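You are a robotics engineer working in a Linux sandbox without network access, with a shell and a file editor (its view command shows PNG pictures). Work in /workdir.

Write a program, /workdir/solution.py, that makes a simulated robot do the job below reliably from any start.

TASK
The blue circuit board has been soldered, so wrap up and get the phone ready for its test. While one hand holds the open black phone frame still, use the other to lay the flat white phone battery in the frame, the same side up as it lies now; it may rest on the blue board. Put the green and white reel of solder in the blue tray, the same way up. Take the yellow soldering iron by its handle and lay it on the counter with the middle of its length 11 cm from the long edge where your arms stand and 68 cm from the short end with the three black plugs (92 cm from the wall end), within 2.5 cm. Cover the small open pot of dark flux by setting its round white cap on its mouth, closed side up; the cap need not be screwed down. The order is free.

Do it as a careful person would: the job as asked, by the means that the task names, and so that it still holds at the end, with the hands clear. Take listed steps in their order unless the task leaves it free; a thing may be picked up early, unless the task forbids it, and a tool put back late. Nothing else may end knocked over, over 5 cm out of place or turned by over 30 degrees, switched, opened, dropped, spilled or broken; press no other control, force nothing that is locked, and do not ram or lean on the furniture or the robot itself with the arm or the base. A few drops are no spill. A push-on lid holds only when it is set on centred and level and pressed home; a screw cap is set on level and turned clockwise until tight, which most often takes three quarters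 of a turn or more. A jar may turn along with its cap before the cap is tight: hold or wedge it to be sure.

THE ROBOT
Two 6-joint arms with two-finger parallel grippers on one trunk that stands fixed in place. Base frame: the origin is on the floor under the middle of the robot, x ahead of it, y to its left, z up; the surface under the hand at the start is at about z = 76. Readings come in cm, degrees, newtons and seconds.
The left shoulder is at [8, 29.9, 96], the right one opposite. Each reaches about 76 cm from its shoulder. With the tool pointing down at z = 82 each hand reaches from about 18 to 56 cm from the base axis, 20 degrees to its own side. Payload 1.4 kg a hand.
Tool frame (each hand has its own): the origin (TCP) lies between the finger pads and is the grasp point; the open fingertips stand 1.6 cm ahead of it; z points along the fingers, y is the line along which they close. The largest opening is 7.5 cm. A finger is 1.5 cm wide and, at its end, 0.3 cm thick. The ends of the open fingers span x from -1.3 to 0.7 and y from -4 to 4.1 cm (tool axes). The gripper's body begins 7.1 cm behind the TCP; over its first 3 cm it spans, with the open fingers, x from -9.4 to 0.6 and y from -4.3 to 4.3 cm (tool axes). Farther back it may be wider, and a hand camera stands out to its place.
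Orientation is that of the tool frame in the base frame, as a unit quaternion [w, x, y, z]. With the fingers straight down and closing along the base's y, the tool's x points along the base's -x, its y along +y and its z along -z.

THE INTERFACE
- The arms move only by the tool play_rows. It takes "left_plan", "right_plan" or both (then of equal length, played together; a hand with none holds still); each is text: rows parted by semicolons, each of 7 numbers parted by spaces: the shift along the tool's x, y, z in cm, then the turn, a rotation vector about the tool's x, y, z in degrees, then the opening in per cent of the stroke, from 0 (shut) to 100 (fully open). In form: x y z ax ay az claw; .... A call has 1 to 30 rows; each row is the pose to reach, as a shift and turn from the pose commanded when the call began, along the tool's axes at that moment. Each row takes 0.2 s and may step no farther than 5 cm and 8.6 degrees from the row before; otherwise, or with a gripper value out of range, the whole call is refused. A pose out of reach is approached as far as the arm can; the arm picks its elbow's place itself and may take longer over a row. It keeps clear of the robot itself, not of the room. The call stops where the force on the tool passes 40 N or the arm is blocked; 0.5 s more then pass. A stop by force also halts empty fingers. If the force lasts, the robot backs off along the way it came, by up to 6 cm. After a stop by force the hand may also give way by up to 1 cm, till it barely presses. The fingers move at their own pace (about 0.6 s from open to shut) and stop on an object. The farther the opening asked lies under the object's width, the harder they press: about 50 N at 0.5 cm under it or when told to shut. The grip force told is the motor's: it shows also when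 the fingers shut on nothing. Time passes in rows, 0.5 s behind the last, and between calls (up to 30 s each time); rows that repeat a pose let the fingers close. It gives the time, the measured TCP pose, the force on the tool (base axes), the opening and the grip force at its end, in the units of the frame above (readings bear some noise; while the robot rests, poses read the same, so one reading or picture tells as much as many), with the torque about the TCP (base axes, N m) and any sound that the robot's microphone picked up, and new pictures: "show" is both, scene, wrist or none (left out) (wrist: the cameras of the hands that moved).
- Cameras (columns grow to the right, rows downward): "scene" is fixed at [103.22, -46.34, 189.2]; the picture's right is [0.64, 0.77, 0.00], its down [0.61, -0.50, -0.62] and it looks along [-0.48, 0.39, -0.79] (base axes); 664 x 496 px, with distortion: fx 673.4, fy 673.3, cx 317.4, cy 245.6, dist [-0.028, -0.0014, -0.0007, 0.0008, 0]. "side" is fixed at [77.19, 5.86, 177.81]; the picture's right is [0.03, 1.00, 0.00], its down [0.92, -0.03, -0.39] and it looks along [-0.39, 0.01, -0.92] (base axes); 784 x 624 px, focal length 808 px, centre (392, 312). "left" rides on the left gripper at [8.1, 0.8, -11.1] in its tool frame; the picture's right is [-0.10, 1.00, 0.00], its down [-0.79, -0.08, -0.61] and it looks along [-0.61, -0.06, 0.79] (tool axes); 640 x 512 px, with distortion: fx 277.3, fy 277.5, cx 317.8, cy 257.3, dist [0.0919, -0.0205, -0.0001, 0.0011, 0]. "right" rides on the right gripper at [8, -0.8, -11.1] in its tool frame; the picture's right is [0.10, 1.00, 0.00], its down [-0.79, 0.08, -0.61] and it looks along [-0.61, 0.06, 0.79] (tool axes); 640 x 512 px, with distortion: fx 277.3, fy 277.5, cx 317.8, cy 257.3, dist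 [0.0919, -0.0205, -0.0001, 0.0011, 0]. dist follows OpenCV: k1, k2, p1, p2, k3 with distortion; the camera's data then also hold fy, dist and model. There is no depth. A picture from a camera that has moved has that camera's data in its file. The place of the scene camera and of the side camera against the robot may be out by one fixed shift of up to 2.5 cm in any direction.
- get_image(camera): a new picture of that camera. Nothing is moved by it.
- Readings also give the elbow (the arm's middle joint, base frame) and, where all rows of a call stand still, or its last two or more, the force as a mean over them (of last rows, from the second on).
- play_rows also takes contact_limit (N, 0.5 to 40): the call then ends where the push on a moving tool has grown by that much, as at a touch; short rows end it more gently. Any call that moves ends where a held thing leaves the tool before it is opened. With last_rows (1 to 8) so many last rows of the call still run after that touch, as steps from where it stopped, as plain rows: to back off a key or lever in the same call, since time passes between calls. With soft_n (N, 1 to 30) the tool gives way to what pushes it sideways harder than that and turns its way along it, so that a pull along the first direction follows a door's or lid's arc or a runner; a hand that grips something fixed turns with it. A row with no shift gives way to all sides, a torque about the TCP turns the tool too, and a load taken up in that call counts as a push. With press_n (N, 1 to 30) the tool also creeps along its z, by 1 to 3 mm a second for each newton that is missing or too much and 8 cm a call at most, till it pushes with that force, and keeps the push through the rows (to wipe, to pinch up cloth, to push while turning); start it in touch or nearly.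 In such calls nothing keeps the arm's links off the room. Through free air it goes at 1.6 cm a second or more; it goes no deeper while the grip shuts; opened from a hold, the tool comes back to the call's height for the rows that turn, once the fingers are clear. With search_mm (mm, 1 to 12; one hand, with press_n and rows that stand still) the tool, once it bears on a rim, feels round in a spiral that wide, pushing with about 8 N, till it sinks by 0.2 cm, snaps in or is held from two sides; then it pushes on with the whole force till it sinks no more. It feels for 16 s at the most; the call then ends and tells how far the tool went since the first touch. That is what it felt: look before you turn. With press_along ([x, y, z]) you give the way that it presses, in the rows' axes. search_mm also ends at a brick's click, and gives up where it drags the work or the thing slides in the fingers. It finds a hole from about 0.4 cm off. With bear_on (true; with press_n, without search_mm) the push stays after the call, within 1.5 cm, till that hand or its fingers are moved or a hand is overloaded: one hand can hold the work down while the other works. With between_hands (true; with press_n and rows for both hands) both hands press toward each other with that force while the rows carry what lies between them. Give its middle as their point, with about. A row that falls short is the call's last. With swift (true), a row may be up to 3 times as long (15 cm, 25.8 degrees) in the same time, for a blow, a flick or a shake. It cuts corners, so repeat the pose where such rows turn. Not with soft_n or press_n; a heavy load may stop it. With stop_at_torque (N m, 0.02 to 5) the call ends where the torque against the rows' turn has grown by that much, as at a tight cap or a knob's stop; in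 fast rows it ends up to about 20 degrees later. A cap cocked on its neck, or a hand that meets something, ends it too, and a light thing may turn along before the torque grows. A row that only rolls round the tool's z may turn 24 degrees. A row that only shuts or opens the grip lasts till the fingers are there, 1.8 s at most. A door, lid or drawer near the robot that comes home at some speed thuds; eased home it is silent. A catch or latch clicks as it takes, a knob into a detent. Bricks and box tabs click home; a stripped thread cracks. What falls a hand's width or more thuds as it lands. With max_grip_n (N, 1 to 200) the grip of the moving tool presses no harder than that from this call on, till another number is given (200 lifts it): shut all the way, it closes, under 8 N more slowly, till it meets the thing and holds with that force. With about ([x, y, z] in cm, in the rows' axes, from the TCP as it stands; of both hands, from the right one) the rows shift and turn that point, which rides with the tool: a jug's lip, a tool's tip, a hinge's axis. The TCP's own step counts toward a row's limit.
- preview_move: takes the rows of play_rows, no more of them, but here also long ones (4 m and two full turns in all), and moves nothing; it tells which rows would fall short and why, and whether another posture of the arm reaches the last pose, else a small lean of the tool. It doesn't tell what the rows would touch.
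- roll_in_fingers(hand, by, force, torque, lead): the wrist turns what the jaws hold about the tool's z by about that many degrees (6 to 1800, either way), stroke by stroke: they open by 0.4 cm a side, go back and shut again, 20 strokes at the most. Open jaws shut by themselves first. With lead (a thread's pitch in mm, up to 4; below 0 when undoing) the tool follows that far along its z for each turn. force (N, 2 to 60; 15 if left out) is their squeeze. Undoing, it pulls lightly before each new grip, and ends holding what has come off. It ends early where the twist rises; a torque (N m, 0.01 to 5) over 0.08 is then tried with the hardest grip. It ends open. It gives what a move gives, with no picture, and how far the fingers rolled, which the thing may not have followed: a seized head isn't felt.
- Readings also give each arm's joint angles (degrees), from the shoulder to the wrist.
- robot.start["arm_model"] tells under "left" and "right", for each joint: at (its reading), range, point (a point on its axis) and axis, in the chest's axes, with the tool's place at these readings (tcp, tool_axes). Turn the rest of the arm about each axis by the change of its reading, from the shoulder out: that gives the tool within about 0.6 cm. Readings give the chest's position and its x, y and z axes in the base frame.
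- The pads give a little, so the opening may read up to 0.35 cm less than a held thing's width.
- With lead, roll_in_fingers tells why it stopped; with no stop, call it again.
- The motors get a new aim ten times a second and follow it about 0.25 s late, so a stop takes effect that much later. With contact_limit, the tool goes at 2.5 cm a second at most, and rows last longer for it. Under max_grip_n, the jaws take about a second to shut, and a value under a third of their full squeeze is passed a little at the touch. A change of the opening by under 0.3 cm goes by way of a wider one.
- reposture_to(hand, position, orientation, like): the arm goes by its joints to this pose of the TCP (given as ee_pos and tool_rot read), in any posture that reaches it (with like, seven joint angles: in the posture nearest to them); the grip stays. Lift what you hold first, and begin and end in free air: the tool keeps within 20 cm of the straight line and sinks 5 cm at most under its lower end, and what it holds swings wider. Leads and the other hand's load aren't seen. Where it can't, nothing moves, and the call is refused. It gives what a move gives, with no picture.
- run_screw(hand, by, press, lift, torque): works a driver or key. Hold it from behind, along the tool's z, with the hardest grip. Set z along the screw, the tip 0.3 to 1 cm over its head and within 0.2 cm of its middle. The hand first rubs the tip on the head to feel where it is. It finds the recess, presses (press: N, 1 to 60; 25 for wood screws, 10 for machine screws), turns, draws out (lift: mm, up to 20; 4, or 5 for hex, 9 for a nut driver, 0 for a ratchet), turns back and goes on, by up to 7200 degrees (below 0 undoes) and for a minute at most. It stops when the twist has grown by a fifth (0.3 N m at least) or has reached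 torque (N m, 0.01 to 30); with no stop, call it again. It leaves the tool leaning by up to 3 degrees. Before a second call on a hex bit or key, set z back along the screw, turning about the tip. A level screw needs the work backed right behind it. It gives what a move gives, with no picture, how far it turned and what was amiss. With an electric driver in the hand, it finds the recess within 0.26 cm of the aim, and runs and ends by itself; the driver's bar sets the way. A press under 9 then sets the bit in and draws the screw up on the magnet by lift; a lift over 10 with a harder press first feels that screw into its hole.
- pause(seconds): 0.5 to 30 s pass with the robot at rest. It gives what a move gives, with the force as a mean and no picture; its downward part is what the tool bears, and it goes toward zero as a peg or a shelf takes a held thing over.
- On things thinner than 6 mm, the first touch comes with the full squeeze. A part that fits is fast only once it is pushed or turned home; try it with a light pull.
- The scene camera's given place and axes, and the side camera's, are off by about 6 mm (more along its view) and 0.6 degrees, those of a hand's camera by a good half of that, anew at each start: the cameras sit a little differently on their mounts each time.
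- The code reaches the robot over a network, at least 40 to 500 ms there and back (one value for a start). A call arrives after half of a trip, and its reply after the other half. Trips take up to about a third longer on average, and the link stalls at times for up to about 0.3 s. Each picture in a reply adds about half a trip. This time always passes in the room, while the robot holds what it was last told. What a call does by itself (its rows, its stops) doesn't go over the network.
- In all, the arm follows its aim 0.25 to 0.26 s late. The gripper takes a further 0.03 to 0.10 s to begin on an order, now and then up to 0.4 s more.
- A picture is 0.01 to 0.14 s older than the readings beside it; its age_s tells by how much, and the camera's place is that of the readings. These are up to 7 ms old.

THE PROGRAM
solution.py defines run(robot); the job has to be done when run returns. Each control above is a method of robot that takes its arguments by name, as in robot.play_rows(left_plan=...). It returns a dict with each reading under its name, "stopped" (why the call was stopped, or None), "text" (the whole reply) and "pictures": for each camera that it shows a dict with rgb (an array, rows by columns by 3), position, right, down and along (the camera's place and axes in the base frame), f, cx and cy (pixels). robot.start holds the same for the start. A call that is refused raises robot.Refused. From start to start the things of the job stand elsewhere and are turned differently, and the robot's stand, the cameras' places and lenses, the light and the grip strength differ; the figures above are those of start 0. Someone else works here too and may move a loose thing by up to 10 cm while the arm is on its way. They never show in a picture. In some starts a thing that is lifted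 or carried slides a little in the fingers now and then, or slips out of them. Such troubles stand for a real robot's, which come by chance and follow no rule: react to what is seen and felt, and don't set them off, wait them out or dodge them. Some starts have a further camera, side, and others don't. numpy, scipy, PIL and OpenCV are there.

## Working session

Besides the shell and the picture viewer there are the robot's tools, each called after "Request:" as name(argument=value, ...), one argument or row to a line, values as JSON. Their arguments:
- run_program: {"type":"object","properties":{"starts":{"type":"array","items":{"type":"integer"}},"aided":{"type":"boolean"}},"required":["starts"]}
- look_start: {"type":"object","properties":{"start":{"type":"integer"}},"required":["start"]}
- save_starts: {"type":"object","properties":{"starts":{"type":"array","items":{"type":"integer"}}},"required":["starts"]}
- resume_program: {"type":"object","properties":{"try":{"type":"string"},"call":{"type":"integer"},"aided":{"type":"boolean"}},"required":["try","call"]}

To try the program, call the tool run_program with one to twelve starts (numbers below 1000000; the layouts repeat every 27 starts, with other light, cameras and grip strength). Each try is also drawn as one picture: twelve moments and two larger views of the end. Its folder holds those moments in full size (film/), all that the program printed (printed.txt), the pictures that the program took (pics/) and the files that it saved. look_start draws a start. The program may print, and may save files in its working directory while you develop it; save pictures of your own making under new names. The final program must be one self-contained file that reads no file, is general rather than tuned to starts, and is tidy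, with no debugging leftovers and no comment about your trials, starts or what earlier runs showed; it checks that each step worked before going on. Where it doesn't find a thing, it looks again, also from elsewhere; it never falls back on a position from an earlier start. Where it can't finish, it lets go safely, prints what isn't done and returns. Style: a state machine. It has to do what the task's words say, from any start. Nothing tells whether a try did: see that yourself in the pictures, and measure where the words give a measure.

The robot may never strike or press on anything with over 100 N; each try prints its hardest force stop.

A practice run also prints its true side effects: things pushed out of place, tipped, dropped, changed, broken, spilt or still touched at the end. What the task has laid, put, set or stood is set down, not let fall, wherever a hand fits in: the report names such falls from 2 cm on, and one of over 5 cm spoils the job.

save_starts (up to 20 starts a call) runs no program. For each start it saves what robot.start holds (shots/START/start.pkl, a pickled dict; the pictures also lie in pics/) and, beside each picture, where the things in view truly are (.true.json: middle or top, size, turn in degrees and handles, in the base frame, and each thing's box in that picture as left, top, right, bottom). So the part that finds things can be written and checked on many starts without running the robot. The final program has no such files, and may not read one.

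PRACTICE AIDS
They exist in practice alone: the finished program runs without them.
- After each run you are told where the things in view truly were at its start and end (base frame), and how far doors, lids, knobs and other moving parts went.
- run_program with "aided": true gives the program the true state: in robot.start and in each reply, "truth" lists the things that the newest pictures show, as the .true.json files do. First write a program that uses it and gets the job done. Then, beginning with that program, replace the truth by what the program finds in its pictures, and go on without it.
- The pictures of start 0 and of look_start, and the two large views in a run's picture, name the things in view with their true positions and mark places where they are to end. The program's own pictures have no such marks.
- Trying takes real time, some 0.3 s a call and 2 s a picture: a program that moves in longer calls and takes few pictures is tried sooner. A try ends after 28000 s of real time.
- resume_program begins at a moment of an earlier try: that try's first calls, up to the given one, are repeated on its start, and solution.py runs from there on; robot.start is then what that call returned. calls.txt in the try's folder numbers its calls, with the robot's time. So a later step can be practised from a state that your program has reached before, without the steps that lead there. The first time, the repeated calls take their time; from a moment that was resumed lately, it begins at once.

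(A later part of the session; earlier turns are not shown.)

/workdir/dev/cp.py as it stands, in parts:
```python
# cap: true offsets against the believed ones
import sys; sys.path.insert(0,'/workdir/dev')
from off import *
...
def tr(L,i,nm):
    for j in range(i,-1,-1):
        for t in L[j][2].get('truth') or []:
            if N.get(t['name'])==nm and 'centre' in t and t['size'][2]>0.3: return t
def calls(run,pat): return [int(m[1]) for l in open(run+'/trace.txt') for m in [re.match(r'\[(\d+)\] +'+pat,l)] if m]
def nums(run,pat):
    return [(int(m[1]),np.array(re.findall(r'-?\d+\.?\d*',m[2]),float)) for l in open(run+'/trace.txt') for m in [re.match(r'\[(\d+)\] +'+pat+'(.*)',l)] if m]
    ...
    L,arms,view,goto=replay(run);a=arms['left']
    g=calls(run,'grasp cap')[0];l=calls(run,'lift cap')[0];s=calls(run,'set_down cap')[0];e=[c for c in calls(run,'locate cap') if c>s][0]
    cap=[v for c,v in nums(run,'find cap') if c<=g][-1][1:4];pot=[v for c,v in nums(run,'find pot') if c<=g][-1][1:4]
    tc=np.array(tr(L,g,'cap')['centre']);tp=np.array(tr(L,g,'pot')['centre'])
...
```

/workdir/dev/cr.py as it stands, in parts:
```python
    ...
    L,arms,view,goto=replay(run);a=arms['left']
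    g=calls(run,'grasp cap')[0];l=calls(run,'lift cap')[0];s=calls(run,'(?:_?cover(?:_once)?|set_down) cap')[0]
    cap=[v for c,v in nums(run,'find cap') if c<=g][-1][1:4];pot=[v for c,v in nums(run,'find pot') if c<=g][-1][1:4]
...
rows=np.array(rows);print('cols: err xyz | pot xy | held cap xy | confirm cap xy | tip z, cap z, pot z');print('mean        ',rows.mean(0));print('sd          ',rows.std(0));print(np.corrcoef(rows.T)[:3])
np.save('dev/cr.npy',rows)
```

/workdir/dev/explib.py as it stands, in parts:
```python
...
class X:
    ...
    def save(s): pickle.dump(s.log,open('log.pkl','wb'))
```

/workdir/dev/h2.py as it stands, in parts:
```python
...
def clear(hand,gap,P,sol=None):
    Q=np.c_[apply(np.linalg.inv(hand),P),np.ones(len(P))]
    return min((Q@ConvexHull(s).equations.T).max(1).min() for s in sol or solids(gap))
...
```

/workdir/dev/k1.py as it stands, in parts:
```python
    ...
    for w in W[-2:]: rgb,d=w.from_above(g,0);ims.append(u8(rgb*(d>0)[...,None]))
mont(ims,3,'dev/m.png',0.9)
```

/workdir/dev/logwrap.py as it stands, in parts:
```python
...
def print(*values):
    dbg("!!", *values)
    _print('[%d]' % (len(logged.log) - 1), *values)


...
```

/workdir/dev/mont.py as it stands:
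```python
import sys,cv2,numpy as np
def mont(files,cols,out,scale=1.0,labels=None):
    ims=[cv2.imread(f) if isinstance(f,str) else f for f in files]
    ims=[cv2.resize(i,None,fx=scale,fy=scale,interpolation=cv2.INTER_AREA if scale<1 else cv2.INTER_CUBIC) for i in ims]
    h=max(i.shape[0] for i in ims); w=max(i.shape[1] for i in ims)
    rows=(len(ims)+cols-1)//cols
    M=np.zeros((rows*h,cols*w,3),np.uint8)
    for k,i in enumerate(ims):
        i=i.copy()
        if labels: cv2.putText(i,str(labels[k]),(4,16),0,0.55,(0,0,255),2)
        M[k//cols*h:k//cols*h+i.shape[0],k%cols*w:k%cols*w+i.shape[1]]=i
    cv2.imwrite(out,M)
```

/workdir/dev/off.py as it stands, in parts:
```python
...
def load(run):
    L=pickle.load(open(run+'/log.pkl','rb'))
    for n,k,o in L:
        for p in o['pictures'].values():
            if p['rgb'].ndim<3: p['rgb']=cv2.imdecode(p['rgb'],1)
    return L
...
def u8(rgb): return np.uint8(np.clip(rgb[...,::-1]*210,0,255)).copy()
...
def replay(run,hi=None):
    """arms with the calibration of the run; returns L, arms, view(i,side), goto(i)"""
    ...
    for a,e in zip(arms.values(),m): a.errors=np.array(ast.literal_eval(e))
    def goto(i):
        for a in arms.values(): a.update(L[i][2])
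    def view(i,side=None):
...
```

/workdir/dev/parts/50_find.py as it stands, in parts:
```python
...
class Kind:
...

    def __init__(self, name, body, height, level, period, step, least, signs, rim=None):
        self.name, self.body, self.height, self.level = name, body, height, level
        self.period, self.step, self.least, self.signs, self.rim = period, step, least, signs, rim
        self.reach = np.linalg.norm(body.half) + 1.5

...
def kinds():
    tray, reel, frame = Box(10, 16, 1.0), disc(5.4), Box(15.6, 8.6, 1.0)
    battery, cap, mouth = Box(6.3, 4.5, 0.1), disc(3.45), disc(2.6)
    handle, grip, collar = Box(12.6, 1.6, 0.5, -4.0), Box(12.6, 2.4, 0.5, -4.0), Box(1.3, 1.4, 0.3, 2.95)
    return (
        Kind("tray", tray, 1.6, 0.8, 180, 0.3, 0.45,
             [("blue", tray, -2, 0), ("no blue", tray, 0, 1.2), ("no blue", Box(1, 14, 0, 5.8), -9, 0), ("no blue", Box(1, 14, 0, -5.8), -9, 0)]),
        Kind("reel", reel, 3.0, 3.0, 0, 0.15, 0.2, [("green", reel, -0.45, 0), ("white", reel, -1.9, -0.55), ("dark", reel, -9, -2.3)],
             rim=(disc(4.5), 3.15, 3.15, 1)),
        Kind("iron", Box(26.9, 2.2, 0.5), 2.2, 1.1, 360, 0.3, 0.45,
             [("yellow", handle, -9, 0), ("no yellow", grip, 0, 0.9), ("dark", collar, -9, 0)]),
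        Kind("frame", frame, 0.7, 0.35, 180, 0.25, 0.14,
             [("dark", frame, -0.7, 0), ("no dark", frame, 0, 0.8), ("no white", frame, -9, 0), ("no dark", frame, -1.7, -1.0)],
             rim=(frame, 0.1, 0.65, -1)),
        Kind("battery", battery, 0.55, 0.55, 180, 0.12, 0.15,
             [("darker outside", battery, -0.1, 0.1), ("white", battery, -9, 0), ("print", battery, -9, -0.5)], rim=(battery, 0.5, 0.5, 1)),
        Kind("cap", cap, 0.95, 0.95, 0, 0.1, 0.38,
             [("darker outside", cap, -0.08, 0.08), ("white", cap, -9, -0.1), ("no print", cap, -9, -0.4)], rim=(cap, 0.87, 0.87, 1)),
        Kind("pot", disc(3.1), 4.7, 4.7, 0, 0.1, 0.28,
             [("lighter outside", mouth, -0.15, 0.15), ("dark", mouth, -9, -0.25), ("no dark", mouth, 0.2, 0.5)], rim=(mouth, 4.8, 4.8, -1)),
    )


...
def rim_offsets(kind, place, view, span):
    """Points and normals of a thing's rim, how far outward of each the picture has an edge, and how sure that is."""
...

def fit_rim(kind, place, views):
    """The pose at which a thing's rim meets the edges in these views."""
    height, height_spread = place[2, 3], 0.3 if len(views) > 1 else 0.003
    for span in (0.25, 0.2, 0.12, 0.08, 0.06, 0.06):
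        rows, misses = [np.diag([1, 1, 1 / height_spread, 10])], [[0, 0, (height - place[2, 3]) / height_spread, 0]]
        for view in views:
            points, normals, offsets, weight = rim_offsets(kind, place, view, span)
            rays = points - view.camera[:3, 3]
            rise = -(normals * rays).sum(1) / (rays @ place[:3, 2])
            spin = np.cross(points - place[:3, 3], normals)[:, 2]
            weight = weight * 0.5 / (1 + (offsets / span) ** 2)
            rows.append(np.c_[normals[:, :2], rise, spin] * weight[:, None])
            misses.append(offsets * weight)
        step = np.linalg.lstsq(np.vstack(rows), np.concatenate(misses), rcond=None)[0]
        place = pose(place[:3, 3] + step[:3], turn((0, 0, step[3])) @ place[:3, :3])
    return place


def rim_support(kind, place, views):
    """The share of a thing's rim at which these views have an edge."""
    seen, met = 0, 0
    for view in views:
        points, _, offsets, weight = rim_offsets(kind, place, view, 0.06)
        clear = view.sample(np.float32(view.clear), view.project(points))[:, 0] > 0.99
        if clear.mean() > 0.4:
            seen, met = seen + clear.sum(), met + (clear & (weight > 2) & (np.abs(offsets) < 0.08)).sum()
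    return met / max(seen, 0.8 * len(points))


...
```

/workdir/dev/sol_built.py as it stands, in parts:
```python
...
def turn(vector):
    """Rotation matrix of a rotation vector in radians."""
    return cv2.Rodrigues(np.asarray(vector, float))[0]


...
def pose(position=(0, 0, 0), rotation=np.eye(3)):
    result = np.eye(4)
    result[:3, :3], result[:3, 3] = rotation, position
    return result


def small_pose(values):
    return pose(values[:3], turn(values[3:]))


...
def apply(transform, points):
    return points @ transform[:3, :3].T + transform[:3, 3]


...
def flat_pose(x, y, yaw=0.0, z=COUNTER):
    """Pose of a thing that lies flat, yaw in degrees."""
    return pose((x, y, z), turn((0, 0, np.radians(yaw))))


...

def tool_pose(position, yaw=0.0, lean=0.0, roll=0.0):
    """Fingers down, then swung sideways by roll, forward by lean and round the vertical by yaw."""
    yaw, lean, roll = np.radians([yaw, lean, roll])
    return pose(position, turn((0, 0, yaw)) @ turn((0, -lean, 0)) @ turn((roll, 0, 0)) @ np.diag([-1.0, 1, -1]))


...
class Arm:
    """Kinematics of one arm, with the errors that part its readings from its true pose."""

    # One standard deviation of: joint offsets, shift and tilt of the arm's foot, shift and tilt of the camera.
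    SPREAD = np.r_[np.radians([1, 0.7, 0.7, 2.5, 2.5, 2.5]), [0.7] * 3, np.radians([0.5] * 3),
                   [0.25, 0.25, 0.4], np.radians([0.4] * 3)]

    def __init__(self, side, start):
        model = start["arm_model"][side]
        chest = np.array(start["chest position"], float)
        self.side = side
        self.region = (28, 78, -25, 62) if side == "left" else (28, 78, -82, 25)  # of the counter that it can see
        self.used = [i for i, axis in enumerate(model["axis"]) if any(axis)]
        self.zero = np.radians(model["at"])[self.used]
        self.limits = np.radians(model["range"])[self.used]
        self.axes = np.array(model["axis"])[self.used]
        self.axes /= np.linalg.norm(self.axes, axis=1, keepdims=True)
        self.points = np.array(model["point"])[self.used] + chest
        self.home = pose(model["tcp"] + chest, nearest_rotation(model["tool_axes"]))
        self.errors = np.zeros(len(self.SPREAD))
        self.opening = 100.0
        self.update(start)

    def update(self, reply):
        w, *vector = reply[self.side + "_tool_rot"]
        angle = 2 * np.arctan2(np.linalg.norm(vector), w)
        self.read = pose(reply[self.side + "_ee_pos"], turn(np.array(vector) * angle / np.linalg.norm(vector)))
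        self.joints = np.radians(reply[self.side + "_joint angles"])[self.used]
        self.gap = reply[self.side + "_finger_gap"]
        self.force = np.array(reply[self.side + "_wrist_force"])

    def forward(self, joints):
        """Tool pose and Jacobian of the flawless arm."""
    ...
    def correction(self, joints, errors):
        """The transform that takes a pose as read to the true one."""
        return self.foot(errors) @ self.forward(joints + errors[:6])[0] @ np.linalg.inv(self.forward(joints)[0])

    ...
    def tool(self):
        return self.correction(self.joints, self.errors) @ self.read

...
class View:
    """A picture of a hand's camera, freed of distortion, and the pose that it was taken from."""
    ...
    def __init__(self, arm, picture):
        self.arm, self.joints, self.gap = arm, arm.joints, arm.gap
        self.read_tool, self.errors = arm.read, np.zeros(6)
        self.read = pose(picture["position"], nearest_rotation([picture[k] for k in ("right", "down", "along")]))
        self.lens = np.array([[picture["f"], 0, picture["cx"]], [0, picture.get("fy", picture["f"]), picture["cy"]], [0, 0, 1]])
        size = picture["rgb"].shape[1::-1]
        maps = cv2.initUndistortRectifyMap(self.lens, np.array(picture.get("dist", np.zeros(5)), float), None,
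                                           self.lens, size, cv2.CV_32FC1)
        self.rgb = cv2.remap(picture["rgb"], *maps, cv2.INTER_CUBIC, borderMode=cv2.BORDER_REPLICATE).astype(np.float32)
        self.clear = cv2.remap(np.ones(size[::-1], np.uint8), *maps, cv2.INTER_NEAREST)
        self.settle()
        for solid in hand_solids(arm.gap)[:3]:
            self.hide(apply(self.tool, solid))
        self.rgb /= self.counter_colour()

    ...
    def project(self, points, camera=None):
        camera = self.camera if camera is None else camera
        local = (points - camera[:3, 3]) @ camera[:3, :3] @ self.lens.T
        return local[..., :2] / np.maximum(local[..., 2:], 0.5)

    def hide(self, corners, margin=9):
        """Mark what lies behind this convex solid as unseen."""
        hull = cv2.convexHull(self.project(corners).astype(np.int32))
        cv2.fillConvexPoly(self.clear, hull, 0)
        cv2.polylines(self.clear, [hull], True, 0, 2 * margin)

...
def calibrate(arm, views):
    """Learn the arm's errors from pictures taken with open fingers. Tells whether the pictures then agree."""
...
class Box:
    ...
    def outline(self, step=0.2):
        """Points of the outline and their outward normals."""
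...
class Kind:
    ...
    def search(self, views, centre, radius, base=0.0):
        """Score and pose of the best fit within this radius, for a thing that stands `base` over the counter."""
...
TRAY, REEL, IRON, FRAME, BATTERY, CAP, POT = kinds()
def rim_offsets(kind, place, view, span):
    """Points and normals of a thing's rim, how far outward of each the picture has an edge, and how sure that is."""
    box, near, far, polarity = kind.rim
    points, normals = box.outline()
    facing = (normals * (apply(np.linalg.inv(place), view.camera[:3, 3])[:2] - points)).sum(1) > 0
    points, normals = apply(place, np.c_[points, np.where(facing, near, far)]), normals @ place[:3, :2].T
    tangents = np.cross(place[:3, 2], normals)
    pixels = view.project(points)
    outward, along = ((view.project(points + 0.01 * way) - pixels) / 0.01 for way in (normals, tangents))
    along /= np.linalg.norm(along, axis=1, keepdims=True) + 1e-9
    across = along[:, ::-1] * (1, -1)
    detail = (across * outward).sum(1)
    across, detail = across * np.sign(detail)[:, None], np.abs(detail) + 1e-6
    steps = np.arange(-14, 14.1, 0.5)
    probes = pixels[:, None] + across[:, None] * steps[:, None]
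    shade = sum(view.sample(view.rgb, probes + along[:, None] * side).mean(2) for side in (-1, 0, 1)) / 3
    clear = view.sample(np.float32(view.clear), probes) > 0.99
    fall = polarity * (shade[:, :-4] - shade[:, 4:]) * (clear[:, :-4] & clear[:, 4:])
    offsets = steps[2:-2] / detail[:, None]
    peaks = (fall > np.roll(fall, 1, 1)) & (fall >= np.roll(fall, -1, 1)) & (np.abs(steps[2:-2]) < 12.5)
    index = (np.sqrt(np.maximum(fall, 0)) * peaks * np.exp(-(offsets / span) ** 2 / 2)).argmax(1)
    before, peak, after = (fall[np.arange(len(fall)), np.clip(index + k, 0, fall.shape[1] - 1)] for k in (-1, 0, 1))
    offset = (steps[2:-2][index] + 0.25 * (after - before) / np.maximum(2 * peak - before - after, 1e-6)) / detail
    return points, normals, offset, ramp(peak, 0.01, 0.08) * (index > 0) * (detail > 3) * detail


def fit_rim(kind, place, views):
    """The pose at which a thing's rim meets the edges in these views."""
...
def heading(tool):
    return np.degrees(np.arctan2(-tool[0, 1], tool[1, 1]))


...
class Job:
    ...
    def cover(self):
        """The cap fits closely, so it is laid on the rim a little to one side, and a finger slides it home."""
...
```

```bash
cd /workdir; cat > dev/cs.py <<'E'
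import sys; sys.path.insert(0,'/workdir/dev')
from cp import *
for run in sys.argv[1:]:
    L,arms,view,goto=replay(run);a=arms['left']
    g=calls(run,'grasp cap')[0];l=calls(run,'lift cap')[0];s=calls(run,'(?:_?cover(?:_once)?|set_down) cap')[0]
    cap=[v for c,v in nums(run,'find cap') if c<=g][-1][1:4];pot=[v for c,v in nums(run,'find pot') if c<=g][-1][1:4]
    goto(l);h1=a.tool
    ih=np.linalg.inv(h1)@flat_pose(*cap[:2],0,cap[2]);ih[1,3]-=apply(ih,np.array([0,0,.47]))[1]
    print(run,'heading %.0f'%heading(h1));goto(s);j0=a.joints
    for i in [l-3,l,l+2,l+3,l+4]+list(range(s,s+7)):
        goto(i);c,p=tr(L,i,'cap'),tr(L,s,'pot')
        if i>l and a.gap>3.6: break
        b=apply(a.tool@ih,np.array([0,0,.47]))-np.r_[pot[:2],pot[2]+4.7]
        print('  ',i,'believed',b,'err',np.array(c['centre'])-np.r_[p['centre'][:2],80.7]-b,'dj',np.degrees(a.joints-j0).round(1))
E
python3 dev/cs.py runs/012_start15 runs/012_start12 runs/012_start2
```

```text
runs/012_start15 heading 40
   38 believed [-15.23   8.36  -4.15] err [ 0.43  0.04 -0.05] dj [-11.2 -16.7  51.4 -31.3   3.3   8. ]
   41 believed [-15.08   8.38  -4.16] err [ 0.28  0.02 -0.04] dj [-11.  -16.6  51.4 -31.8   3.5   8. ]
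   43 believed [-15.12   8.44  -4.04] err [ 0.32 -0.14 -0.16] dj [-11.2 -16.7  51.3 -31.3   3.4   8.1]
   44 believed [-15.5    8.28  -3.99] err [ 0.3  -0.08 -0.21] dj [-11.2 -17.   51.2 -30.1   3.2   7.8]
   45 believed [-15.25   8.29  -3.52] err [ 0.35  0.01 -0.18] dj [-11.1 -17.5  50.6 -29.3   3.3   7.9]
   48 believed [0.26 0.23 4.79] err [ 0.24  0.07 -0.09] dj [0. 0. 0. 0. 0. 0.]
   49 believed [0.   0.15 3.67] err [ 0.2   0.05 -0.07] dj [ 0.   1.3 -0.3  0.3 -0.2  0. ]
   50 believed [0.28 0.24 3.06] err [ 0.22 -0.14 -0.06] dj [-0.2  1.8  0.4 -1.5 -0.6 -0.4]
   51 believed [-0.18  0.28  1.76] err [ 0.28 -0.18 -0.16] dj [-0.2  2.4  2.1 -2.9 -0.7 -0.5]
   52 believed [-0.1   0.29  1.44] err [ 0.2  -0.19 -0.14] dj [-0.3  2.8  2.3 -3.5 -0.7 -0.5]
   53 believed [-0.15  0.31  1.05] err [ 0.25 -0.21 -0.15] dj [-0.3  3.2  2.3 -3.6 -0.7 -0.5]
   54 believed [0.02 0.22 0.88] err [ 0.18 -0.12 -0.38] dj [-0.3  3.2  2.8 -4.7 -0.8 -0.5]
runs/012_start12 heading -20
   39 believed [-12.99   9.51  -4.3 ] err [ 0.59 -0.11  0.1 ] dj [-13.9 -15.3  48.1 -28.1  -5.4 -12.3]
   42 believed [-12.81   9.41  -4.29] err [ 0.41 -0.01  0.09] dj [-13.9 -15.1  48.1 -28.6  -5.9 -12.3]
   44 believed [-12.8    9.41  -4.16] err [ 0.4  -0.01 -0.04] dj [-13.9 -15.3  48.  -28.4  -5.9 -12.3]
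   45 believed [-12.83   9.39  -4.11] err [ 0.43 -0.09 -0.09] dj [-13.9 -15.4  47.9 -28.1  -5.9 -12.3]
   46 believed [-13.05   9.35  -3.63] err [ 0.35 -0.05 -0.17] dj [-13.9 -16.1  47.7 -26.7  -6.  -12.2]
   49 believed [0.44 0.32 4.39] err [ 0.26  0.08 -0.09] dj [0. 0. 0. 0. 0. 0.]
   50 believed [0.32 0.25 3.63] err [ 0.28  0.15 -0.03] dj [ 0.   0.9  0.  -0.1  0.   0.4]
   51 believed [0.26 0.2  2.69] err [0.24 0.1  0.01] dj [ 0.1  1.6  0.6 -1.2  0.   0.7]
   52 believed [0.17 0.21 1.77] err [ 0.23  0.09 -0.07] dj [ 0.   2.2  1.5 -2.4  0.   1. ]
   53 believed [0.13 0.26 1.11] err [ 0.27  0.04 -0.01] dj [ 0.   2.5  2.5 -3.6  0.   0.9]
   54 believed [0.12 0.23 0.85] err [ 0.28  0.07 -0.05] dj [ 0.   2.6  3.  -4.2  0.   0.9]
runs/012_start2 heading 40
   38 believed [-12.88  10.8   -4.26] err [0.48 0.1  0.06] dj [-14.  -12.3  43.  -27.9   1.9   5.5]
   41 believed [-12.74  10.83  -4.31] err [ 0.44 -0.03  0.11] dj [-13.9 -12.1  43.  -28.3   2.1   5.3]
   43 believed [-12.77  10.83  -4.24] err [ 0.47 -0.03  0.04] dj [-13.9 -12.2  42.9 -28.    2.1   5.3]
   44 believed [-13.26  10.65  -4.19] err [ 0.36  0.15 -0.01] dj [-13.8 -12.6  42.9 -26.6   2.1   5. ]
   45 believed [-12.93  10.86  -3.57] err [ 0.43 -0.06  0.07] dj [-14.  -13.5  42.8 -26.6   2.1   5.3]
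   48 believed [0.19 0.08 4.34] err [ 0.31  0.12 -0.04] dj [0. 0. 0. 0. 0. 0.]
   49 believed [0.33 0.04 3.87] err [ 0.27 -0.04  0.03] dj [-0.1  0.6  0.1 -0.7 -0.6 -0.6]
   50 believed [-0.09  0.15  2.72] err [ 0.29 -0.15 -0.02] dj [-0.3  1.7  0.4 -0.7 -1.1 -0.9]
   51 believed [-0.2   0.21  1.67] err [ 0.3  -0.11  0.03] dj [-0.4  2.5  1.3 -2.  -1.1 -0.9]
   52 believed [-0.22  0.23  0.96] err [ 0.32 -0.13 -0.06] dj [-0.4  2.7  2.8 -4.  -1.1 -0.9]
   53 believed [-0.25  0.2   0.65] err [ 0.25 -0.1  -0.05] dj [-0.4  3.1  2.7 -4.1 -1.  -0.7]
```

```bash
cd /workdir; python3 - <<'E'
def sub(f,a,b,n=1):
    s=open('dev/parts/'+f).read(); assert s.count(a)>=1,(f,a); open('dev/parts/'+f,'w').write(s.replace(a,b))
import shutil,os
os.makedirs('dev/bak/b13',exist_ok=True)
for f in os.listdir('dev/parts'): shutil.copy('dev/parts/'+f,'dev/bak/b13/'+f)
E
cat > dev/bl.py <<'E'
# fit backlash per joint in the survey calibration
import sys; sys.path.insert(0,'/workdir/dev')
from cp import *
from multiprocessing import Pool
S.Arm.SPREAD=np.r_[S.Arm.SPREAD,np.radians([0.3]*6)]
def camera_at(self,errors):
    e=errors.copy();e[:6]-=errors[18:]*self.lash
    return self.arm.correction(self.joints,e)@self.read@small_pose(errors[12:18])@small_pose(self.errors)
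S.View.camera_at=camera_at
_f=S.fingertip_misses
S.fingertip_misses=lambda views:(lambda f:lambda e:f(e[:18]))(_f(views))
def one(run):
    cv2.setNumThreads(1)
    L=load(run);out=[]
    for side in('left','right'):
        a=Arm(side,L[0][2]);lash=np.zeros(6);V=[]
        for i in range(1,19):
            j=a.joints;a.update(L[i][2]);lash=np.clip(lash+(a.joints-j)/np.radians(.13),-1,1)
            if side in L[i][2]['pictures'] and len(V)<8:
                S.View.lash=lash;v=View(a,L[i][2]['pictures'][side]);v.lash=lash;V.append(v)
        ok=calibrate(a,V)
        out.append(np.degrees(a.errors[18:]))
    return out
if __name__=='__main__':
    R=Pool(6).map(one,sys.argv[1:])
    for r,o in zip(sys.argv[1:],R): print(r[5:].ljust(12),*o)
    print('mean',*np.mean(R,0),'sd',*np.std(R,0))
E
nproc; time OMP_NUM_THREADS=1 python3 dev/bl.py runs/012_*
```

```text
2
012_start1   [ 0.14 -0.01 -0.08  0.11  0.05  0.03] [ 0.14  0.   -0.01  0.15  0.03  0.01]
012_start11  [ 0.14 -0.03 -0.02  0.05  0.07  0.01] [ 0.14  0.01 -0.02  0.07  0.05  0.05]
012_start12  [0.15 0.09 0.08 0.27 0.06 0.01] [0.13 0.09 0.08 0.04 0.07 0.03]
012_start13  [ 0.14 -0.03 -0.07  0.08  0.07  0.01] [0.16 0.02 0.02 0.05 0.03 0.02]
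012_start15  [ 0.11  0.03 -0.03  0.08  0.   -0.03] [0.15 0.05 0.04 0.01 0.08 0.05]
012_start16  [0.12 0.01 0.01 0.14 0.04 0.06] [0.14 0.04 0.01 0.01 0.05 0.05]
012_start2   [ 0.11  0.03  0.02  0.1   0.03 -0.02] [ 0.13  0.13  0.13  0.06  0.04 -0.01]
012_start3   [ 0.14  0.02 -0.04  0.02  0.03  0.  ] [0.13 0.16 0.15 0.05 0.03 0.05]
012_start4   [ 0.11  0.03 -0.06  0.01  0.02 -0.03] [0.16 0.06 0.1  0.17 0.02 0.02]
012_start5   [ 0.17  0.03 -0.03  0.08 -0.   -0.  ] [ 0.12  0.01 -0.01 -0.05  0.1   0.04]
012_start6   [ 0.15  0.02 -0.02  0.07  0.06  0.03] [0.17 0.12 0.15 0.13 0.11 0.02]
012_start9   [ 0.13  0.03 -0.03  0.12  0.08  0.02] [0.16 0.09 0.06 0.01 0.07 0.05]
mean [ 0.13  0.02 -0.02  0.09  0.04  0.01] [0.14 0.06 0.06 0.06 0.06 0.03] sd [0.02 0.03 0.04 0.07 0.03 0.02] [0.01 0.05 0.06 0.06 0.03 0.02]
real	0m49.036s
user	1m33.112s
sys	0m2.276s
```

```bash
cd /workdir; cat > dev/ed.py <<'E'
def sub(f,a,b):
    import glob
    p=glob.glob('/workdir/dev/parts/'+f+'*')[0];s=open(p).read(); assert s.count(a)>=1,(f,a); open(p,'w').write(s.replace(a,b))
E
python3 - <<'E'
import sys; sys.path.insert(0,'dev')
from ed import sub
sub('20','''                   [0.25, 0.25, 0.4], np.radians([0.4] * 3)]
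''','''                   [0.25, 0.25, 0.4], np.radians([0.4] * 3)]
    PLAY = np.radians([0.14, 0, 0, 0.06, 0.05, 0])  # how far each link trails its motor, either way
''')
sub('20','''        self.opening = 100.0
        self.update(start)''','''        self.opening, self.joints = 100.0, np.radians(start[side + "_joint angles"])[self.used]
        self.update(start)''')
sub('20','''        self.read = pose(reply[self.side + "_ee_pos"], turn(np.array(vector) * angle / np.linalg.norm(vector)))
        self.joints = np.radians(reply[self.side + "_joint angles"])[self.used]
''','''        motors = np.radians(reply[self.side + "_joint angles"])[self.used]
        self.joints = np.clip(self.joints, motors - self.PLAY, motors + self.PLAY)
        self.backlash = self.forward(self.joints)[0] @ np.linalg.inv(self.forward(motors)[0])
        self.read = self.backlash @ pose(reply[self.side + "_ee_pos"], turn(np.array(vector) * angle / np.linalg.norm(vector)))
''')
sub('30','self.read = pose(picture["position"],','self.read = arm.backlash @ pose(picture["position"],')
s=open('dev/off.py').read()
s=s.replace('''    def goto(i):
        for a in arms.values(): a.update(L[i][2])''','''    states=[]
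    for n,k,o in L:
        if 'left_ee_pos' in o:
            for a in arms.values(): a.update(o)
        states.append([{q:getattr(a,q) for q in('joints','backlash','read','gap','force')} for a in arms.values()])
    def goto(i):
        for a,st in zip(arms.values(),states[i]): a.__dict__.update(st)''')
open('dev/off.py','w').write(s)
E
cat > dev/ct.py <<'E'
# recalibrate offline and give the error of the cap over the pot
import sys; sys.path.insert(0,'/workdir/dev')
from cp import *
from multiprocessing import Pool
def pics(L,lo,hi,side='left'): return [i for i in range(lo,hi+1) if side in L[i][2]['pictures'] and (i+1>=len(L) or side not in L[i+1][2]['pictures'])]
def one(run):
    cv2.setNumThreads(1)
    L,arms,view,goto=replay(run);a=arms['left'];a.errors=a.errors*0
    calibrate(a,[view(i,'l') for i in pics(L,1,calls(run,'errors')[0])])
    g=calls(run,'grasp cap')[0];l=calls(run,'lift cap')[0];s=calls(run,'(?:_?cover(?:_once)?|set_down) cap')[0]
    P={}
    for k in(CAP,POT):
        c,v=[(c,v) for c,v in nums(run,'find '+k.name) if c<=g][-1]
        P[k]=k.search([view(i,'l') for i in pics(L,c-4,c)[-2:]],v[1:3],2.5)[1]
    cap,pot=P[CAP],P[POT]
    goto(l);h1=a.tool;ih=np.linalg.inv(h1)@cap;ih[1,3]-=apply(ih,np.array([0,0,.47]))[1];tipz=apply(h1,np.array([0.6,0,1.6]))[2]
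    cc=(CAP.search([view(g,'l')],cap[:2,3],1.5,cap[2,3]-76)[1]-cap)[:2,3]
    v=view(s,'l');v.hide(apply(a.tool@ih,np.array([(*xy,z) for xy in CAP.body.outline(0.5)[0] for z in (0,.95)])),3)
    dp=(fit_rim(POT,pot,[v])-pot)[:2,3];e=[]
    for i in range(s+1,s+8):
        goto(i);c,p=tr(L,i,'cap'),tr(L,i,'pot')
        if a.gap>3.6 or c['centre'][2]<81.25: break
        e.append(np.array(c['centre'])-np.r_[p['centre'][:2],80.7]-(apply(a.tool@ih,np.array([0,0,.47]))-pot[:3,3]-(0,0,4.7)))
    seen=(pot-cap)[:2,3]-(np.array(tr(L,g,'pot')['centre'])-tr(L,g,'cap')['centre'])[:2]
    return np.r_[np.mean(e[-3:],0),seen,dp,cc,tipz-76,cap[2,3]-76,pot[2,3]-76,heading(h1)/100]
if __name__=='__main__':
    rows=np.array(Pool(2).map(one,sys.argv[1:]))
    for r,o in zip(sys.argv[1:],rows): print(r[5:].ljust(12),o)
    print('cols: err xyz | seen pot-cap err xy | confirm pot xy | confirm cap xy | tip z, cap z, pot z, heading');print('mean        ',rows.mean(0));print('sd          ',rows.std(0));print(np.corrcoef(rows.T)[:3]);np.save('dev/cr.npy',rows)
E
time OMP_NUM_THREADS=1 python3 dev/ct.py runs/011_* runs/012_*
```

```text
011_start0   [-0.   -0.03  0.11  0.07  0.02 -0.05  0.11 -0.07  0.02  0.18  0.18  0.25 -0.2 ]
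011_start1   [-0.06 -0.   -0.02 -0.02 -0.09  0.09  0.09  0.03  0.06  0.09  0.09  0.06 -0.2 ]
011_start10  [-0.1  -0.05  0.   -0.13 -0.01  0.07  0.04 -0.02  0.05  0.05  0.12  0.21 -0.2 ]
011_start14  [-0.09  0.    0.13 -0.19 -0.04  0.05  0.04  0.   -0.   -0.38 -0.49  0.02 -0.2 ]
011_start3   [-0.16 -0.09  0.15 -0.05  0.03  0.07  0.03  0.01 -0.03  0.18  0.13  0.27 -0.2 ]
011_start5   [ 0.04  0.05  0.14  0.06 -0.05  0.1  -0.01  0.18  0.1   0.09  0.01  0.14  0.4 ]
011_start7   [-0.09 -0.    0.1  -0.08  0.04 -0.1   0.13 -0.14  0.08  0.09  0.2   0.27 -0.2 ]
011_start8   [-0.1  -0.19  0.1   0.    0.1   0.03  0.18 -0.05  0.06  0.2   0.11  0.14 -0.2 ]
012_start1   [-0.07 -0.    0.11 -0.06  0.03  0.07  0.01  0.13 -0.01  0.09  0.03  0.15 -0.2 ]
012_start11  [-0.15 -0.03  0.06 -0.14 -0.33  0.11  0.06  0.07 -0.08 -0.12  0.03  0.25 -0.2 ]
012_start12  [ 0.08 -0.    0.04  0.24 -0.09 -0.17  0.06  0.05 -0.08 -0.    0.14  0.24 -0.2 ]
012_start13  [-0.   -0.   -0.04  0.02 -0.02  0.03 -0.05 -0.03 -0.1  -0.06  0.05  0.08  0.4 ]
012_start15  [ 0.04 -0.11 -0.03  0.13 -0.06  0.03  0.02  0.04 -0.04  0.11  0.1   0.08  0.4 ]
012_start16  [-0.01 -0.23 -0.1   0.04 -0.05  0.09  0.1   0.09  0.03 -0.02  0.21  0.17 -0.2 ]
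012_start2   [ 0.1  -0.01 -0.01  0.15  0.07 -0.01 -0.05 -0.   -0.    0.09  0.15  0.2   0.4 ]
012_start3   [-0.07 -0.08  0.02  0.    0.05  0.08  0.02 -0.02  0.03  0.24  0.24  0.28 -0.2 ]
012_start4   [-0.1  -0.06  0.24 -0.01 -0.03 -0.04  0.07  0.13 -0.06  0.24  0.15  0.35 -0.  ]
012_start5   [ 0.34  0.02 -0.06  0.2  -0.04  0.07  0.08  0.1   0.06  0.08  0.09  0.07  0.4 ]
012_start6   [ 0.16 -0.    0.01  0.12  0.05  0.07  0.01  0.12 -0.    0.01  0.05  0.12  0.4 ]
012_start9   [-0.04  0.01 -0.3   0.07 -0.04 -0.13  0.01 -0.04 -0.   -0.13  0.12  0.17  0.4 ]
cols: err xyz | seen pot-cap err xy | confirm pot xy | confirm cap xy | tip z, cap z, pot z, heading
mean         [-0.01 -0.04  0.03  0.02 -0.02  0.02  0.05  0.03  0.    0.05  0.09  0.18  0.02]
sd           [0.12 0.07 0.11 0.11 0.09 0.08 0.06 0.08 0.06 0.14 0.14 0.09 0.28]
[[ 1.    0.3  -0.34  0.81  0.12 -0.05 -0.18  0.32  0.12  0.    0.08 -0.4   0.65]
 [ 0.3   1.   -0.01  0.09 -0.15 -0.22 -0.44  0.09 -0.03 -0.28 -0.31 -0.15  0.36]
 [-0.34 -0.01  1.   -0.35  0.1   0.15  0.22  0.18 -0.01  0.33 -0.2   0.34 -0.42]]
real	1m4.015s
user	1m51.264s
sys	0m0.958s
```

```bash
cd /workdir; python3 - <<'E'
import sys; sys.path.insert(0,'dev')
from ed import sub
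s=open('dev/parts/50_find.py').read()
a=s.index('def fit_rim');b=s.index('def rim_support')
s=s[:a]+'''def fit_rim(kind, place, views):
    """The pose at which a thing's rim meets the edges in these views. Its height and tilt take several views."""
    start = place
    spread = np.array([1, 1, 0.3, kind.tilt, kind.tilt, 0.1]) * (1 if len(views) > 1 else (1, 1, 0.01, 0.01, 0.01, 1))
    for span in (0.25, 0.2, 0.15, 0.12, 0.08, 0.06, 0.06):
        gone = np.r_[0, 0, place[2, 3] - start[2, 3], np.cross(start[:3, 2], place[:3, 2])[:2], 0]
        rows, misses = [np.diag(1 / spread)], [-gone / spread]
        for view in views:
            points, normals, offsets, weight = rim_offsets(kind, place, view, span)
            rays = points - view.camera[:3, 3]
            across = normals - np.outer((normals * rays).sum(1) / (rays @ place[:3, 2]), place[:3, 2])
            weight = weight * 0.5 / (1 + (offsets / span) ** 2)
            rows.append(np.c_[across, np.cross(points - place[:3, 3], across)] * weight[:, None])
            misses.append(offsets * weight)
        step = np.linalg.lstsq(np.vstack(rows), np.concatenate(misses), rcond=None)[0]
        place = pose(place[:3, 3] + step[:3], turn(step[3:]) @ place[:3, :3])
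    return place


'''+s[b:]
open('dev/parts/50_find.py','w').write(s)
sub('50','signs, rim=None):','signs, rim=None, tilt=0.001):')
sub('50','self.period, self.step, self.least, self.signs, self.rim = period, step, least, signs, rim','self.period, self.step, self.least, self.signs, self.rim, self.tilt = period, step, least, signs, rim, tilt')
sub('50','rim=(battery, 0.5, 0.5, 1))','rim=(battery, 0.5, 0.5, 1), tilt=0.1)')
sub('50','rim=(cap, 0.87, 0.87, 1))','rim=(cap, 0.87, 0.87, 1), tilt=0.3)')
sub('20','''def tool_pose(''','''def tilt_of(transform):
    return np.degrees(np.arccos(min(transform[2, 2], 1)))


def tool_pose(''')
E
cat > dev/cu.py <<'E'
# cap on the pot: tilt fit
import sys; sys.path.insert(0,'/workdir/dev')
from cp import *
from ct import pics
ims=[]
for run in sys.argv[1:]:
    L,arms,view,goto=replay(run);a=arms['left']
    s=calls(run,'(?:_?cover(?:_once)?|set_down) cap')[0];c=[c for c in calls(run,'find cap') if c>s][0]
    pot=[v for c,v in nums(run,'find pot') if c<=s][-1][1:4]
    V=[view(i,'l') for i in pics(L,c-4,c)[-2:]]
    sc,p=CAP.search(V,pot[:2],1.5,4.2);t=tr(L,c,'cap');d=np.array(t['centre'])-tr(L,c,'pot')['centre']
    m=apply(p,np.array([0,0,.47]))-pot-(0,0,4.7)
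    print(run[5:].ljust(12),'score %.2f support %.2f'%(sc,rim_support(CAP,p,V)),m,'tilt %.0f low %.0f'%(tilt_of(p),np.degrees(np.arctan2(p[1,2],p[0,2]))),'| true',t['tilt'],d-(0,0,2.4))
    if t['tilt']>3 or len(ims)<2:
      for v in V:
        q=v.project(apply(p,np.c_[CAP.rim[0].outline(.6)[0],np.full(len(CAP.rim[0].outline(.6)[0]),.87)]));x,y=q.mean(0).astype(int)
        im=cv2.resize(u8(v.rgb)[y-40:y+40,x-40:x+40],None,fx=3,fy=3,interpolation=cv2.INTER_CUBIC)
        for u in q: cv2.circle(im,tuple(((u-(x-40,y-40))*3+1).astype(int)),1,(0,0,255),-1)
        ims.append(im)
while len(ims)%4: ims.append(ims[0]*0)
cv2.imwrite('dev/m.png',np.vstack([np.hstack(ims[i:i+4]) for i in range(0,len(ims),4)]))
E
python3 dev/cu.py runs/011_* runs/012_start{1,2,3,4,5,6,9,11,13,15,16}
```

```text
011_start0   score 0.79 support 0.95 [0.28 0.07 0.06] tilt 2 low 17 | true 0 [0. 0. 0.]
011_start1   score 0.60 support 0.94 [0.3  0.18 0.38] tilt 13 low 38 | true 13 [0.2 0.1 0.2]
011_start10  score 0.56 support 0.79 [0.06 0.02 0.43] tilt 2 low -21 | true 0 [0. 0. 0.]
011_start14  score 0.78 support 0.94 [-0.64  0.03  0.16] tilt 1 low 167 | true 0 [0. 0. 0.]
011_start3   score 0.13 support 0.29 [ 0.85 -0.3  -0.3 ] tilt 8 low -171 | true 11 [0.3 0.  0.3]
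011_start5   score 0.20 support 0.54 [0.3  0.17 0.08] tilt 3 low -139 | true 14 [0.2 0.1 0.2]
011_start7   score 0.58 support 0.77 [0.17 0.01 0.09] tilt 2 low 29 | true 0 [0. 0. 0.]
011_start8   score 0.51 support 0.68 [-0.48 -0.06  0.26] tilt 1 low 13 | true 0 [0. 0. 0.]
012_start1   score 0.79 support 0.96 [-0.07 -0.24  0.25] tilt 2 low -25 | true 0 [0. 0. 0.]
012_start2   score 0.72 support 0.91 [ 0.04 -0.36  0.18] tilt 1 low -65 | true 0 [0. 0. 0.]
012_start3   score 0.52 support 0.71 [-0.24 -0.27  0.27] tilt 1 low -67 | true 0 [0. 0. 0.]
012_start4   score 0.66 support 0.93 [-0.13 -0.08  0.18] tilt 1 low -49 | true 0 [0. 0. 0.]
012_start5   score 0.39 support 0.82 [-0.05  0.02  0.17] tilt 3 low 40 | true 0 [0. 0. 0.]
012_start6   score 0.88 support 0.99 [ 0.   -0.38  0.32] tilt 1 low -22 | true 0 [0. 0. 0.]
012_start9   score 0.83 support 0.96 [-0.03 -0.11  0.28] tilt 2 low -4 | true 0 [0. 0. 0.]
012_start11  score 0.73 support 0.85 [-0.32 -0.04  0.2 ] tilt 0 low -10 | true 0 [0. 0. 0.]
012_start13  score 0.73 support 0.88 [-0.19 -0.    0.27] tilt 0 low -49 | true 0 [0. 0. 0.]
012_start15  score 0.30 support 0.58 [ 0.06 -0.02  0.23] tilt 8 low 134 | true 13 [0.2 0.  0.2]
012_start16  score 0.69 support 0.84 [-0.18 -0.12  0.19] tilt 2 low -24 | true 0 [0. 0. 0.]
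```

View /workdir/dev/m.png

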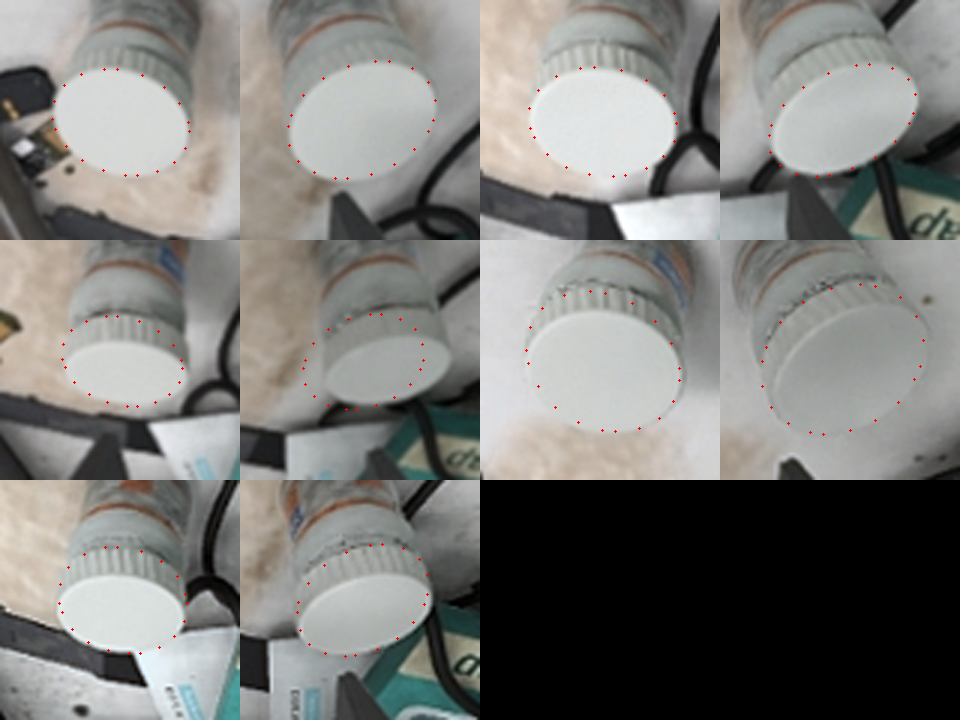

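```bash
cd /workdir; python3 - <<'E'
s=open('dev/cu.py').read()
s=s.replace("    sc,p=CAP.search(V,pot[:2],1.5,4.2);","""    F=[];t0=time.time()
    for ang in np.radians(np.arange(0,360,45)):
        d=np.array([np.cos(ang),np.sin(ang),0])
        for tl in (0,0.23):
            q=pose(pot+(0,0,4.2+tl)+(0.3-0.5*tl)*d,turn(tl*np.cross((0,0,1),d)));q=fit_rim(CAP,q,V);F.append((rim_support(CAP,q,V),q))
    sc,p=max(F,key=lambda f:f[0]);print('%.1fs'%(time.time()-t0),'best other %.2f'%max([f[0] for f in F if np.linalg.norm(f[1][:3,2]-p[:3,2])>.1]+[0]),end=' ');""")
s=s.replace("ims=[]\n","ims=[]\nif os.environ.get('POL'): CAP.rim=(*CAP.rim[:3],0)\n")
open('dev/cu.py','w').write(s)
import sys; sys.path.insert(0,'dev')
from ed import sub
sub('50','''    fall = polarity * (shade[:, :-4] - shade[:, 4:]) * (clear[:, :-4] & clear[:, 4:])
''','''    fall = (shade[:, :-4] - shade[:, 4:]) * (clear[:, :-4] & clear[:, 4:])
    fall = polarity * fall if polarity else np.abs(fall)
''')
E
R="runs/011_* runs/012_start1 runs/012_start3 runs/012_start5 runs/012_start15 runs/012_start12"; python3 dev/cu.py $R; POL=1 python3 dev/cu.py $R
```

```text
0.3s best other 0.68 011_start0   score 0.99 support 0.99 [0.25 0.07 0.1 ] tilt 2 low -8 | true 0 [0. 0. 0.]
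0.3s best other 0.65 011_start1   score 0.95 support 0.95 [0.28 0.19 0.4 ] tilt 13 low 38 | true 13 [0.2 0.1 0.2]
0.4s best other 0.67 011_start10  score 0.85 support 0.85 [0.01 0.02 0.48] tilt 2 low 9 | true 0 [0. 0. 0.]
0.3s best other 0.63 011_start14  score 0.95 support 0.95 [-0.65  0.03  0.16] tilt 1 low 174 | true 0 [0. 0. 0.]
0.3s best other 0.50 011_start3   score 0.72 support 0.72 [0.18 0.1  0.57] tilt 11 low 1 | true 11 [0.3 0.  0.3]
0.4s best other 0.60 011_start5   score 0.70 support 0.70 [0.29 0.14 0.41] tilt 14 low 44 | true 14 [0.2 0.1 0.2]
0.5s best other 0.68 011_start7   score 0.86 support 0.86 [0.11 0.01 0.17] tilt 3 low -8 | true 0 [0. 0. 0.]
0.4s best other 0.43 011_start8   score 0.75 support 0.75 [-0.51 -0.06  0.31] tilt 2 low 22 | true 0 [0. 0. 0.]
0.3s best other 0.70 012_start1   score 0.97 support 0.97 [-0.09 -0.24  0.28] tilt 2 low -33 | true 0 [0. 0. 0.]
0.4s best other 0.62 012_start3   score 0.77 support 0.77 [-0.31 -0.25  0.36] tilt 1 low -64 | true 0 [0. 0. 0.]
0.3s best other 0.71 012_start5   score 0.86 support 0.86 [-0.07  0.02  0.21] tilt 3 low 36 | true 0 [0. 0. 0.]
0.3s best other 0.63 012_start15  score 0.90 support 0.90 [ 0.07 -0.03  0.57] tilt 13 low 10 | true 13 [0.2 0.  0.2]
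0.3s best other 0.40 012_start12  score 0.45 support 0.45 [-0.59 -0.22  0.12] tilt 29 low 165 | true 142 [ 3.1  3.1 -3.3]
0.5s best other 0.79 011_start0   score 0.99 support 0.99 [0.27 0.06 0.06] tilt 1 low -32 | true 0 [0. 0. 0.]
0.5s best other 0.77 011_start1   score 0.96 support 0.96 [0.28 0.19 0.4 ] tilt 13 low 39 | true 13 [0.2 0.1 0.2]
0.5s best other 0.79 011_start10  score 0.87 support 0.87 [0.01 0.02 0.48] tilt 2 low 5 | true 0 [0. 0. 0.]
0.4s best other 0.66 011_start14  score 0.95 support 0.95 [-0.65  0.03  0.16] tilt 1 low 163 | true 0 [0. 0. 0.]
0.4s best other 0.67 011_start3   score 0.74 support 0.74 [0.18 0.1  0.57] tilt 11 low 1 | true 11 [0.3 0.  0.3]
0.5s best other 0.85 011_start5   score 0.89 support 0.89 [0.17 0.18 0.17] tilt 16 low 160 | true 14 [0.2 0.1 0.2]
0.5s best other 0.72 011_start7   score 0.86 support 0.86 [0.11 0.01 0.17] tilt 3 low -8 | true 0 [0. 0. 0.]
0.5s best other 0.47 011_start8   score 0.79 support 0.79 [-0.5  -0.05  0.27] tilt 1 low 48 | true 0 [0. 0. 0.]
0.5s best other 0.80 012_start1   score 0.98 support 0.98 [-0.07 -0.24  0.25] tilt 2 low -28 | true 0 [0. 0. 0.]
0.5s best other 0.71 012_start3   score 0.82 support 0.82 [-0.28 -0.24  0.33] tilt 1 low -51 | true 0 [0. 0. 0.]
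0.5s best other 0.83 012_start5   score 0.96 support 0.96 [-0.05  0.01  0.18] tilt 3 low 39 | true 0 [0. 0. 0.]
0.6s best other 0.80 012_start15  score 0.95 support 0.95 [ 0.08 -0.04  0.58] tilt 13 low 13 | true 13 [0.2 0.  0.2]
0.7s best other 0.48 012_start12  score 0.51 support 0.51 [-0.18  0.39 -0.02] tilt 8 low -53 | true 142 [ 3.1  3.1 -3.3]
```

```bash
cd /workdir; python3 - <<'E'
import sys; sys.path.insert(0,'dev')
from ed import sub
sub('50','''    fall = (shade[:, :-4] - shade[:, 4:]) * (clear[:, :-4] & clear[:, 4:])
    fall = polarity * fall if polarity else np.abs(fall)
''','''    fall = polarity * (shade[:, :-4] - shade[:, 4:]) * (clear[:, :-4] & clear[:, 4:])
''')
E
grep -E "battery|frame|height|gap|!!" runs/011_start7/trace.txt | sed -n '8,40p' | cut -c1-170; cat dev/pics.py
```

```text
[106]    height 0.07
[115] locate battery
[119]    find frame 0.30 [50.19 18.5  76.15] 88.69
[123]    find battery 0.32 [47.99 27.98 76.28] 170.91
[123] approach battery
[126]    confirm battery 0.29 [-0.05  0.09] 2.34
[126] grasp battery
[137]    height 0.26
[139]    gap 4.44
[139] lift battery
[143] hold battery
[144] !! hold: a move was stopped: stopped in row 13 (left hand): the held thing left the tool; the commanded pose is now the measured one
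[144] recover battery
[149] choose battery
[150] locate battery
[154]    find frame 0.30 [50.5  19.23 76.1 ] 87.55
[158]    find battery 0.41 [49.49 28.33 76.19] 105.87
[158] approach battery
[161]    confirm battery 0.38 [ 0.26 -1.02] 0.55
[161] !! approach: the battery is no longer where it was
[161] recover battery
[166] choose battery
[167] locate battery
[171]    find frame 0.29 [50.49 19.24 76.14] 87.58
[175]    find battery 0.36 [49.51 28.28 76.31] 106.36
[175] approach battery
[178]    confirm battery 0.41 [ 0.17 -0.82] 0.09
[178] !! approach: the battery is no longer where it was
[178] recover battery
[183] choose battery
[184] locate battery
[188]    find frame 0.30 [50.48 19.26 76.1 ] 87.60
[192]    find battery 0.43 [49.52 28.32 76.18] 106.12
# usage: pics.py run [call indices...]  -> lists picture calls, or makes a montage dev/m.png
import sys; sys.path.insert(0,'/workdir/dev')
from off import *
L=load(sys.argv[1])
if len(sys.argv)==2:
    print(' '.join('%d%s'%(i,''.join(c[0] for c in o['pictures'])) for i,(n,k,o) in enumerate(L) if o['pictures']))
else:
    ims=[];lab=[]
    for a in sys.argv[2:]:
        i=int(a.rstrip('lrs'))
        for c,p in L[i][2]['pictures'].items():
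            if a[-1].isdigit() or a[-1]==c[0]: ims.append(p['rgb'][...,::-1]);lab.append('%d %s'%(i,c))
    cols=min(len(ims),2 if len(ims)<=4 else 3 if len(ims)<=9 else 4)
    mont(ims,cols,'/workdir/dev/m.png',{1:1.5,2:1,3:0.75,4:0.6}[cols],lab)
```

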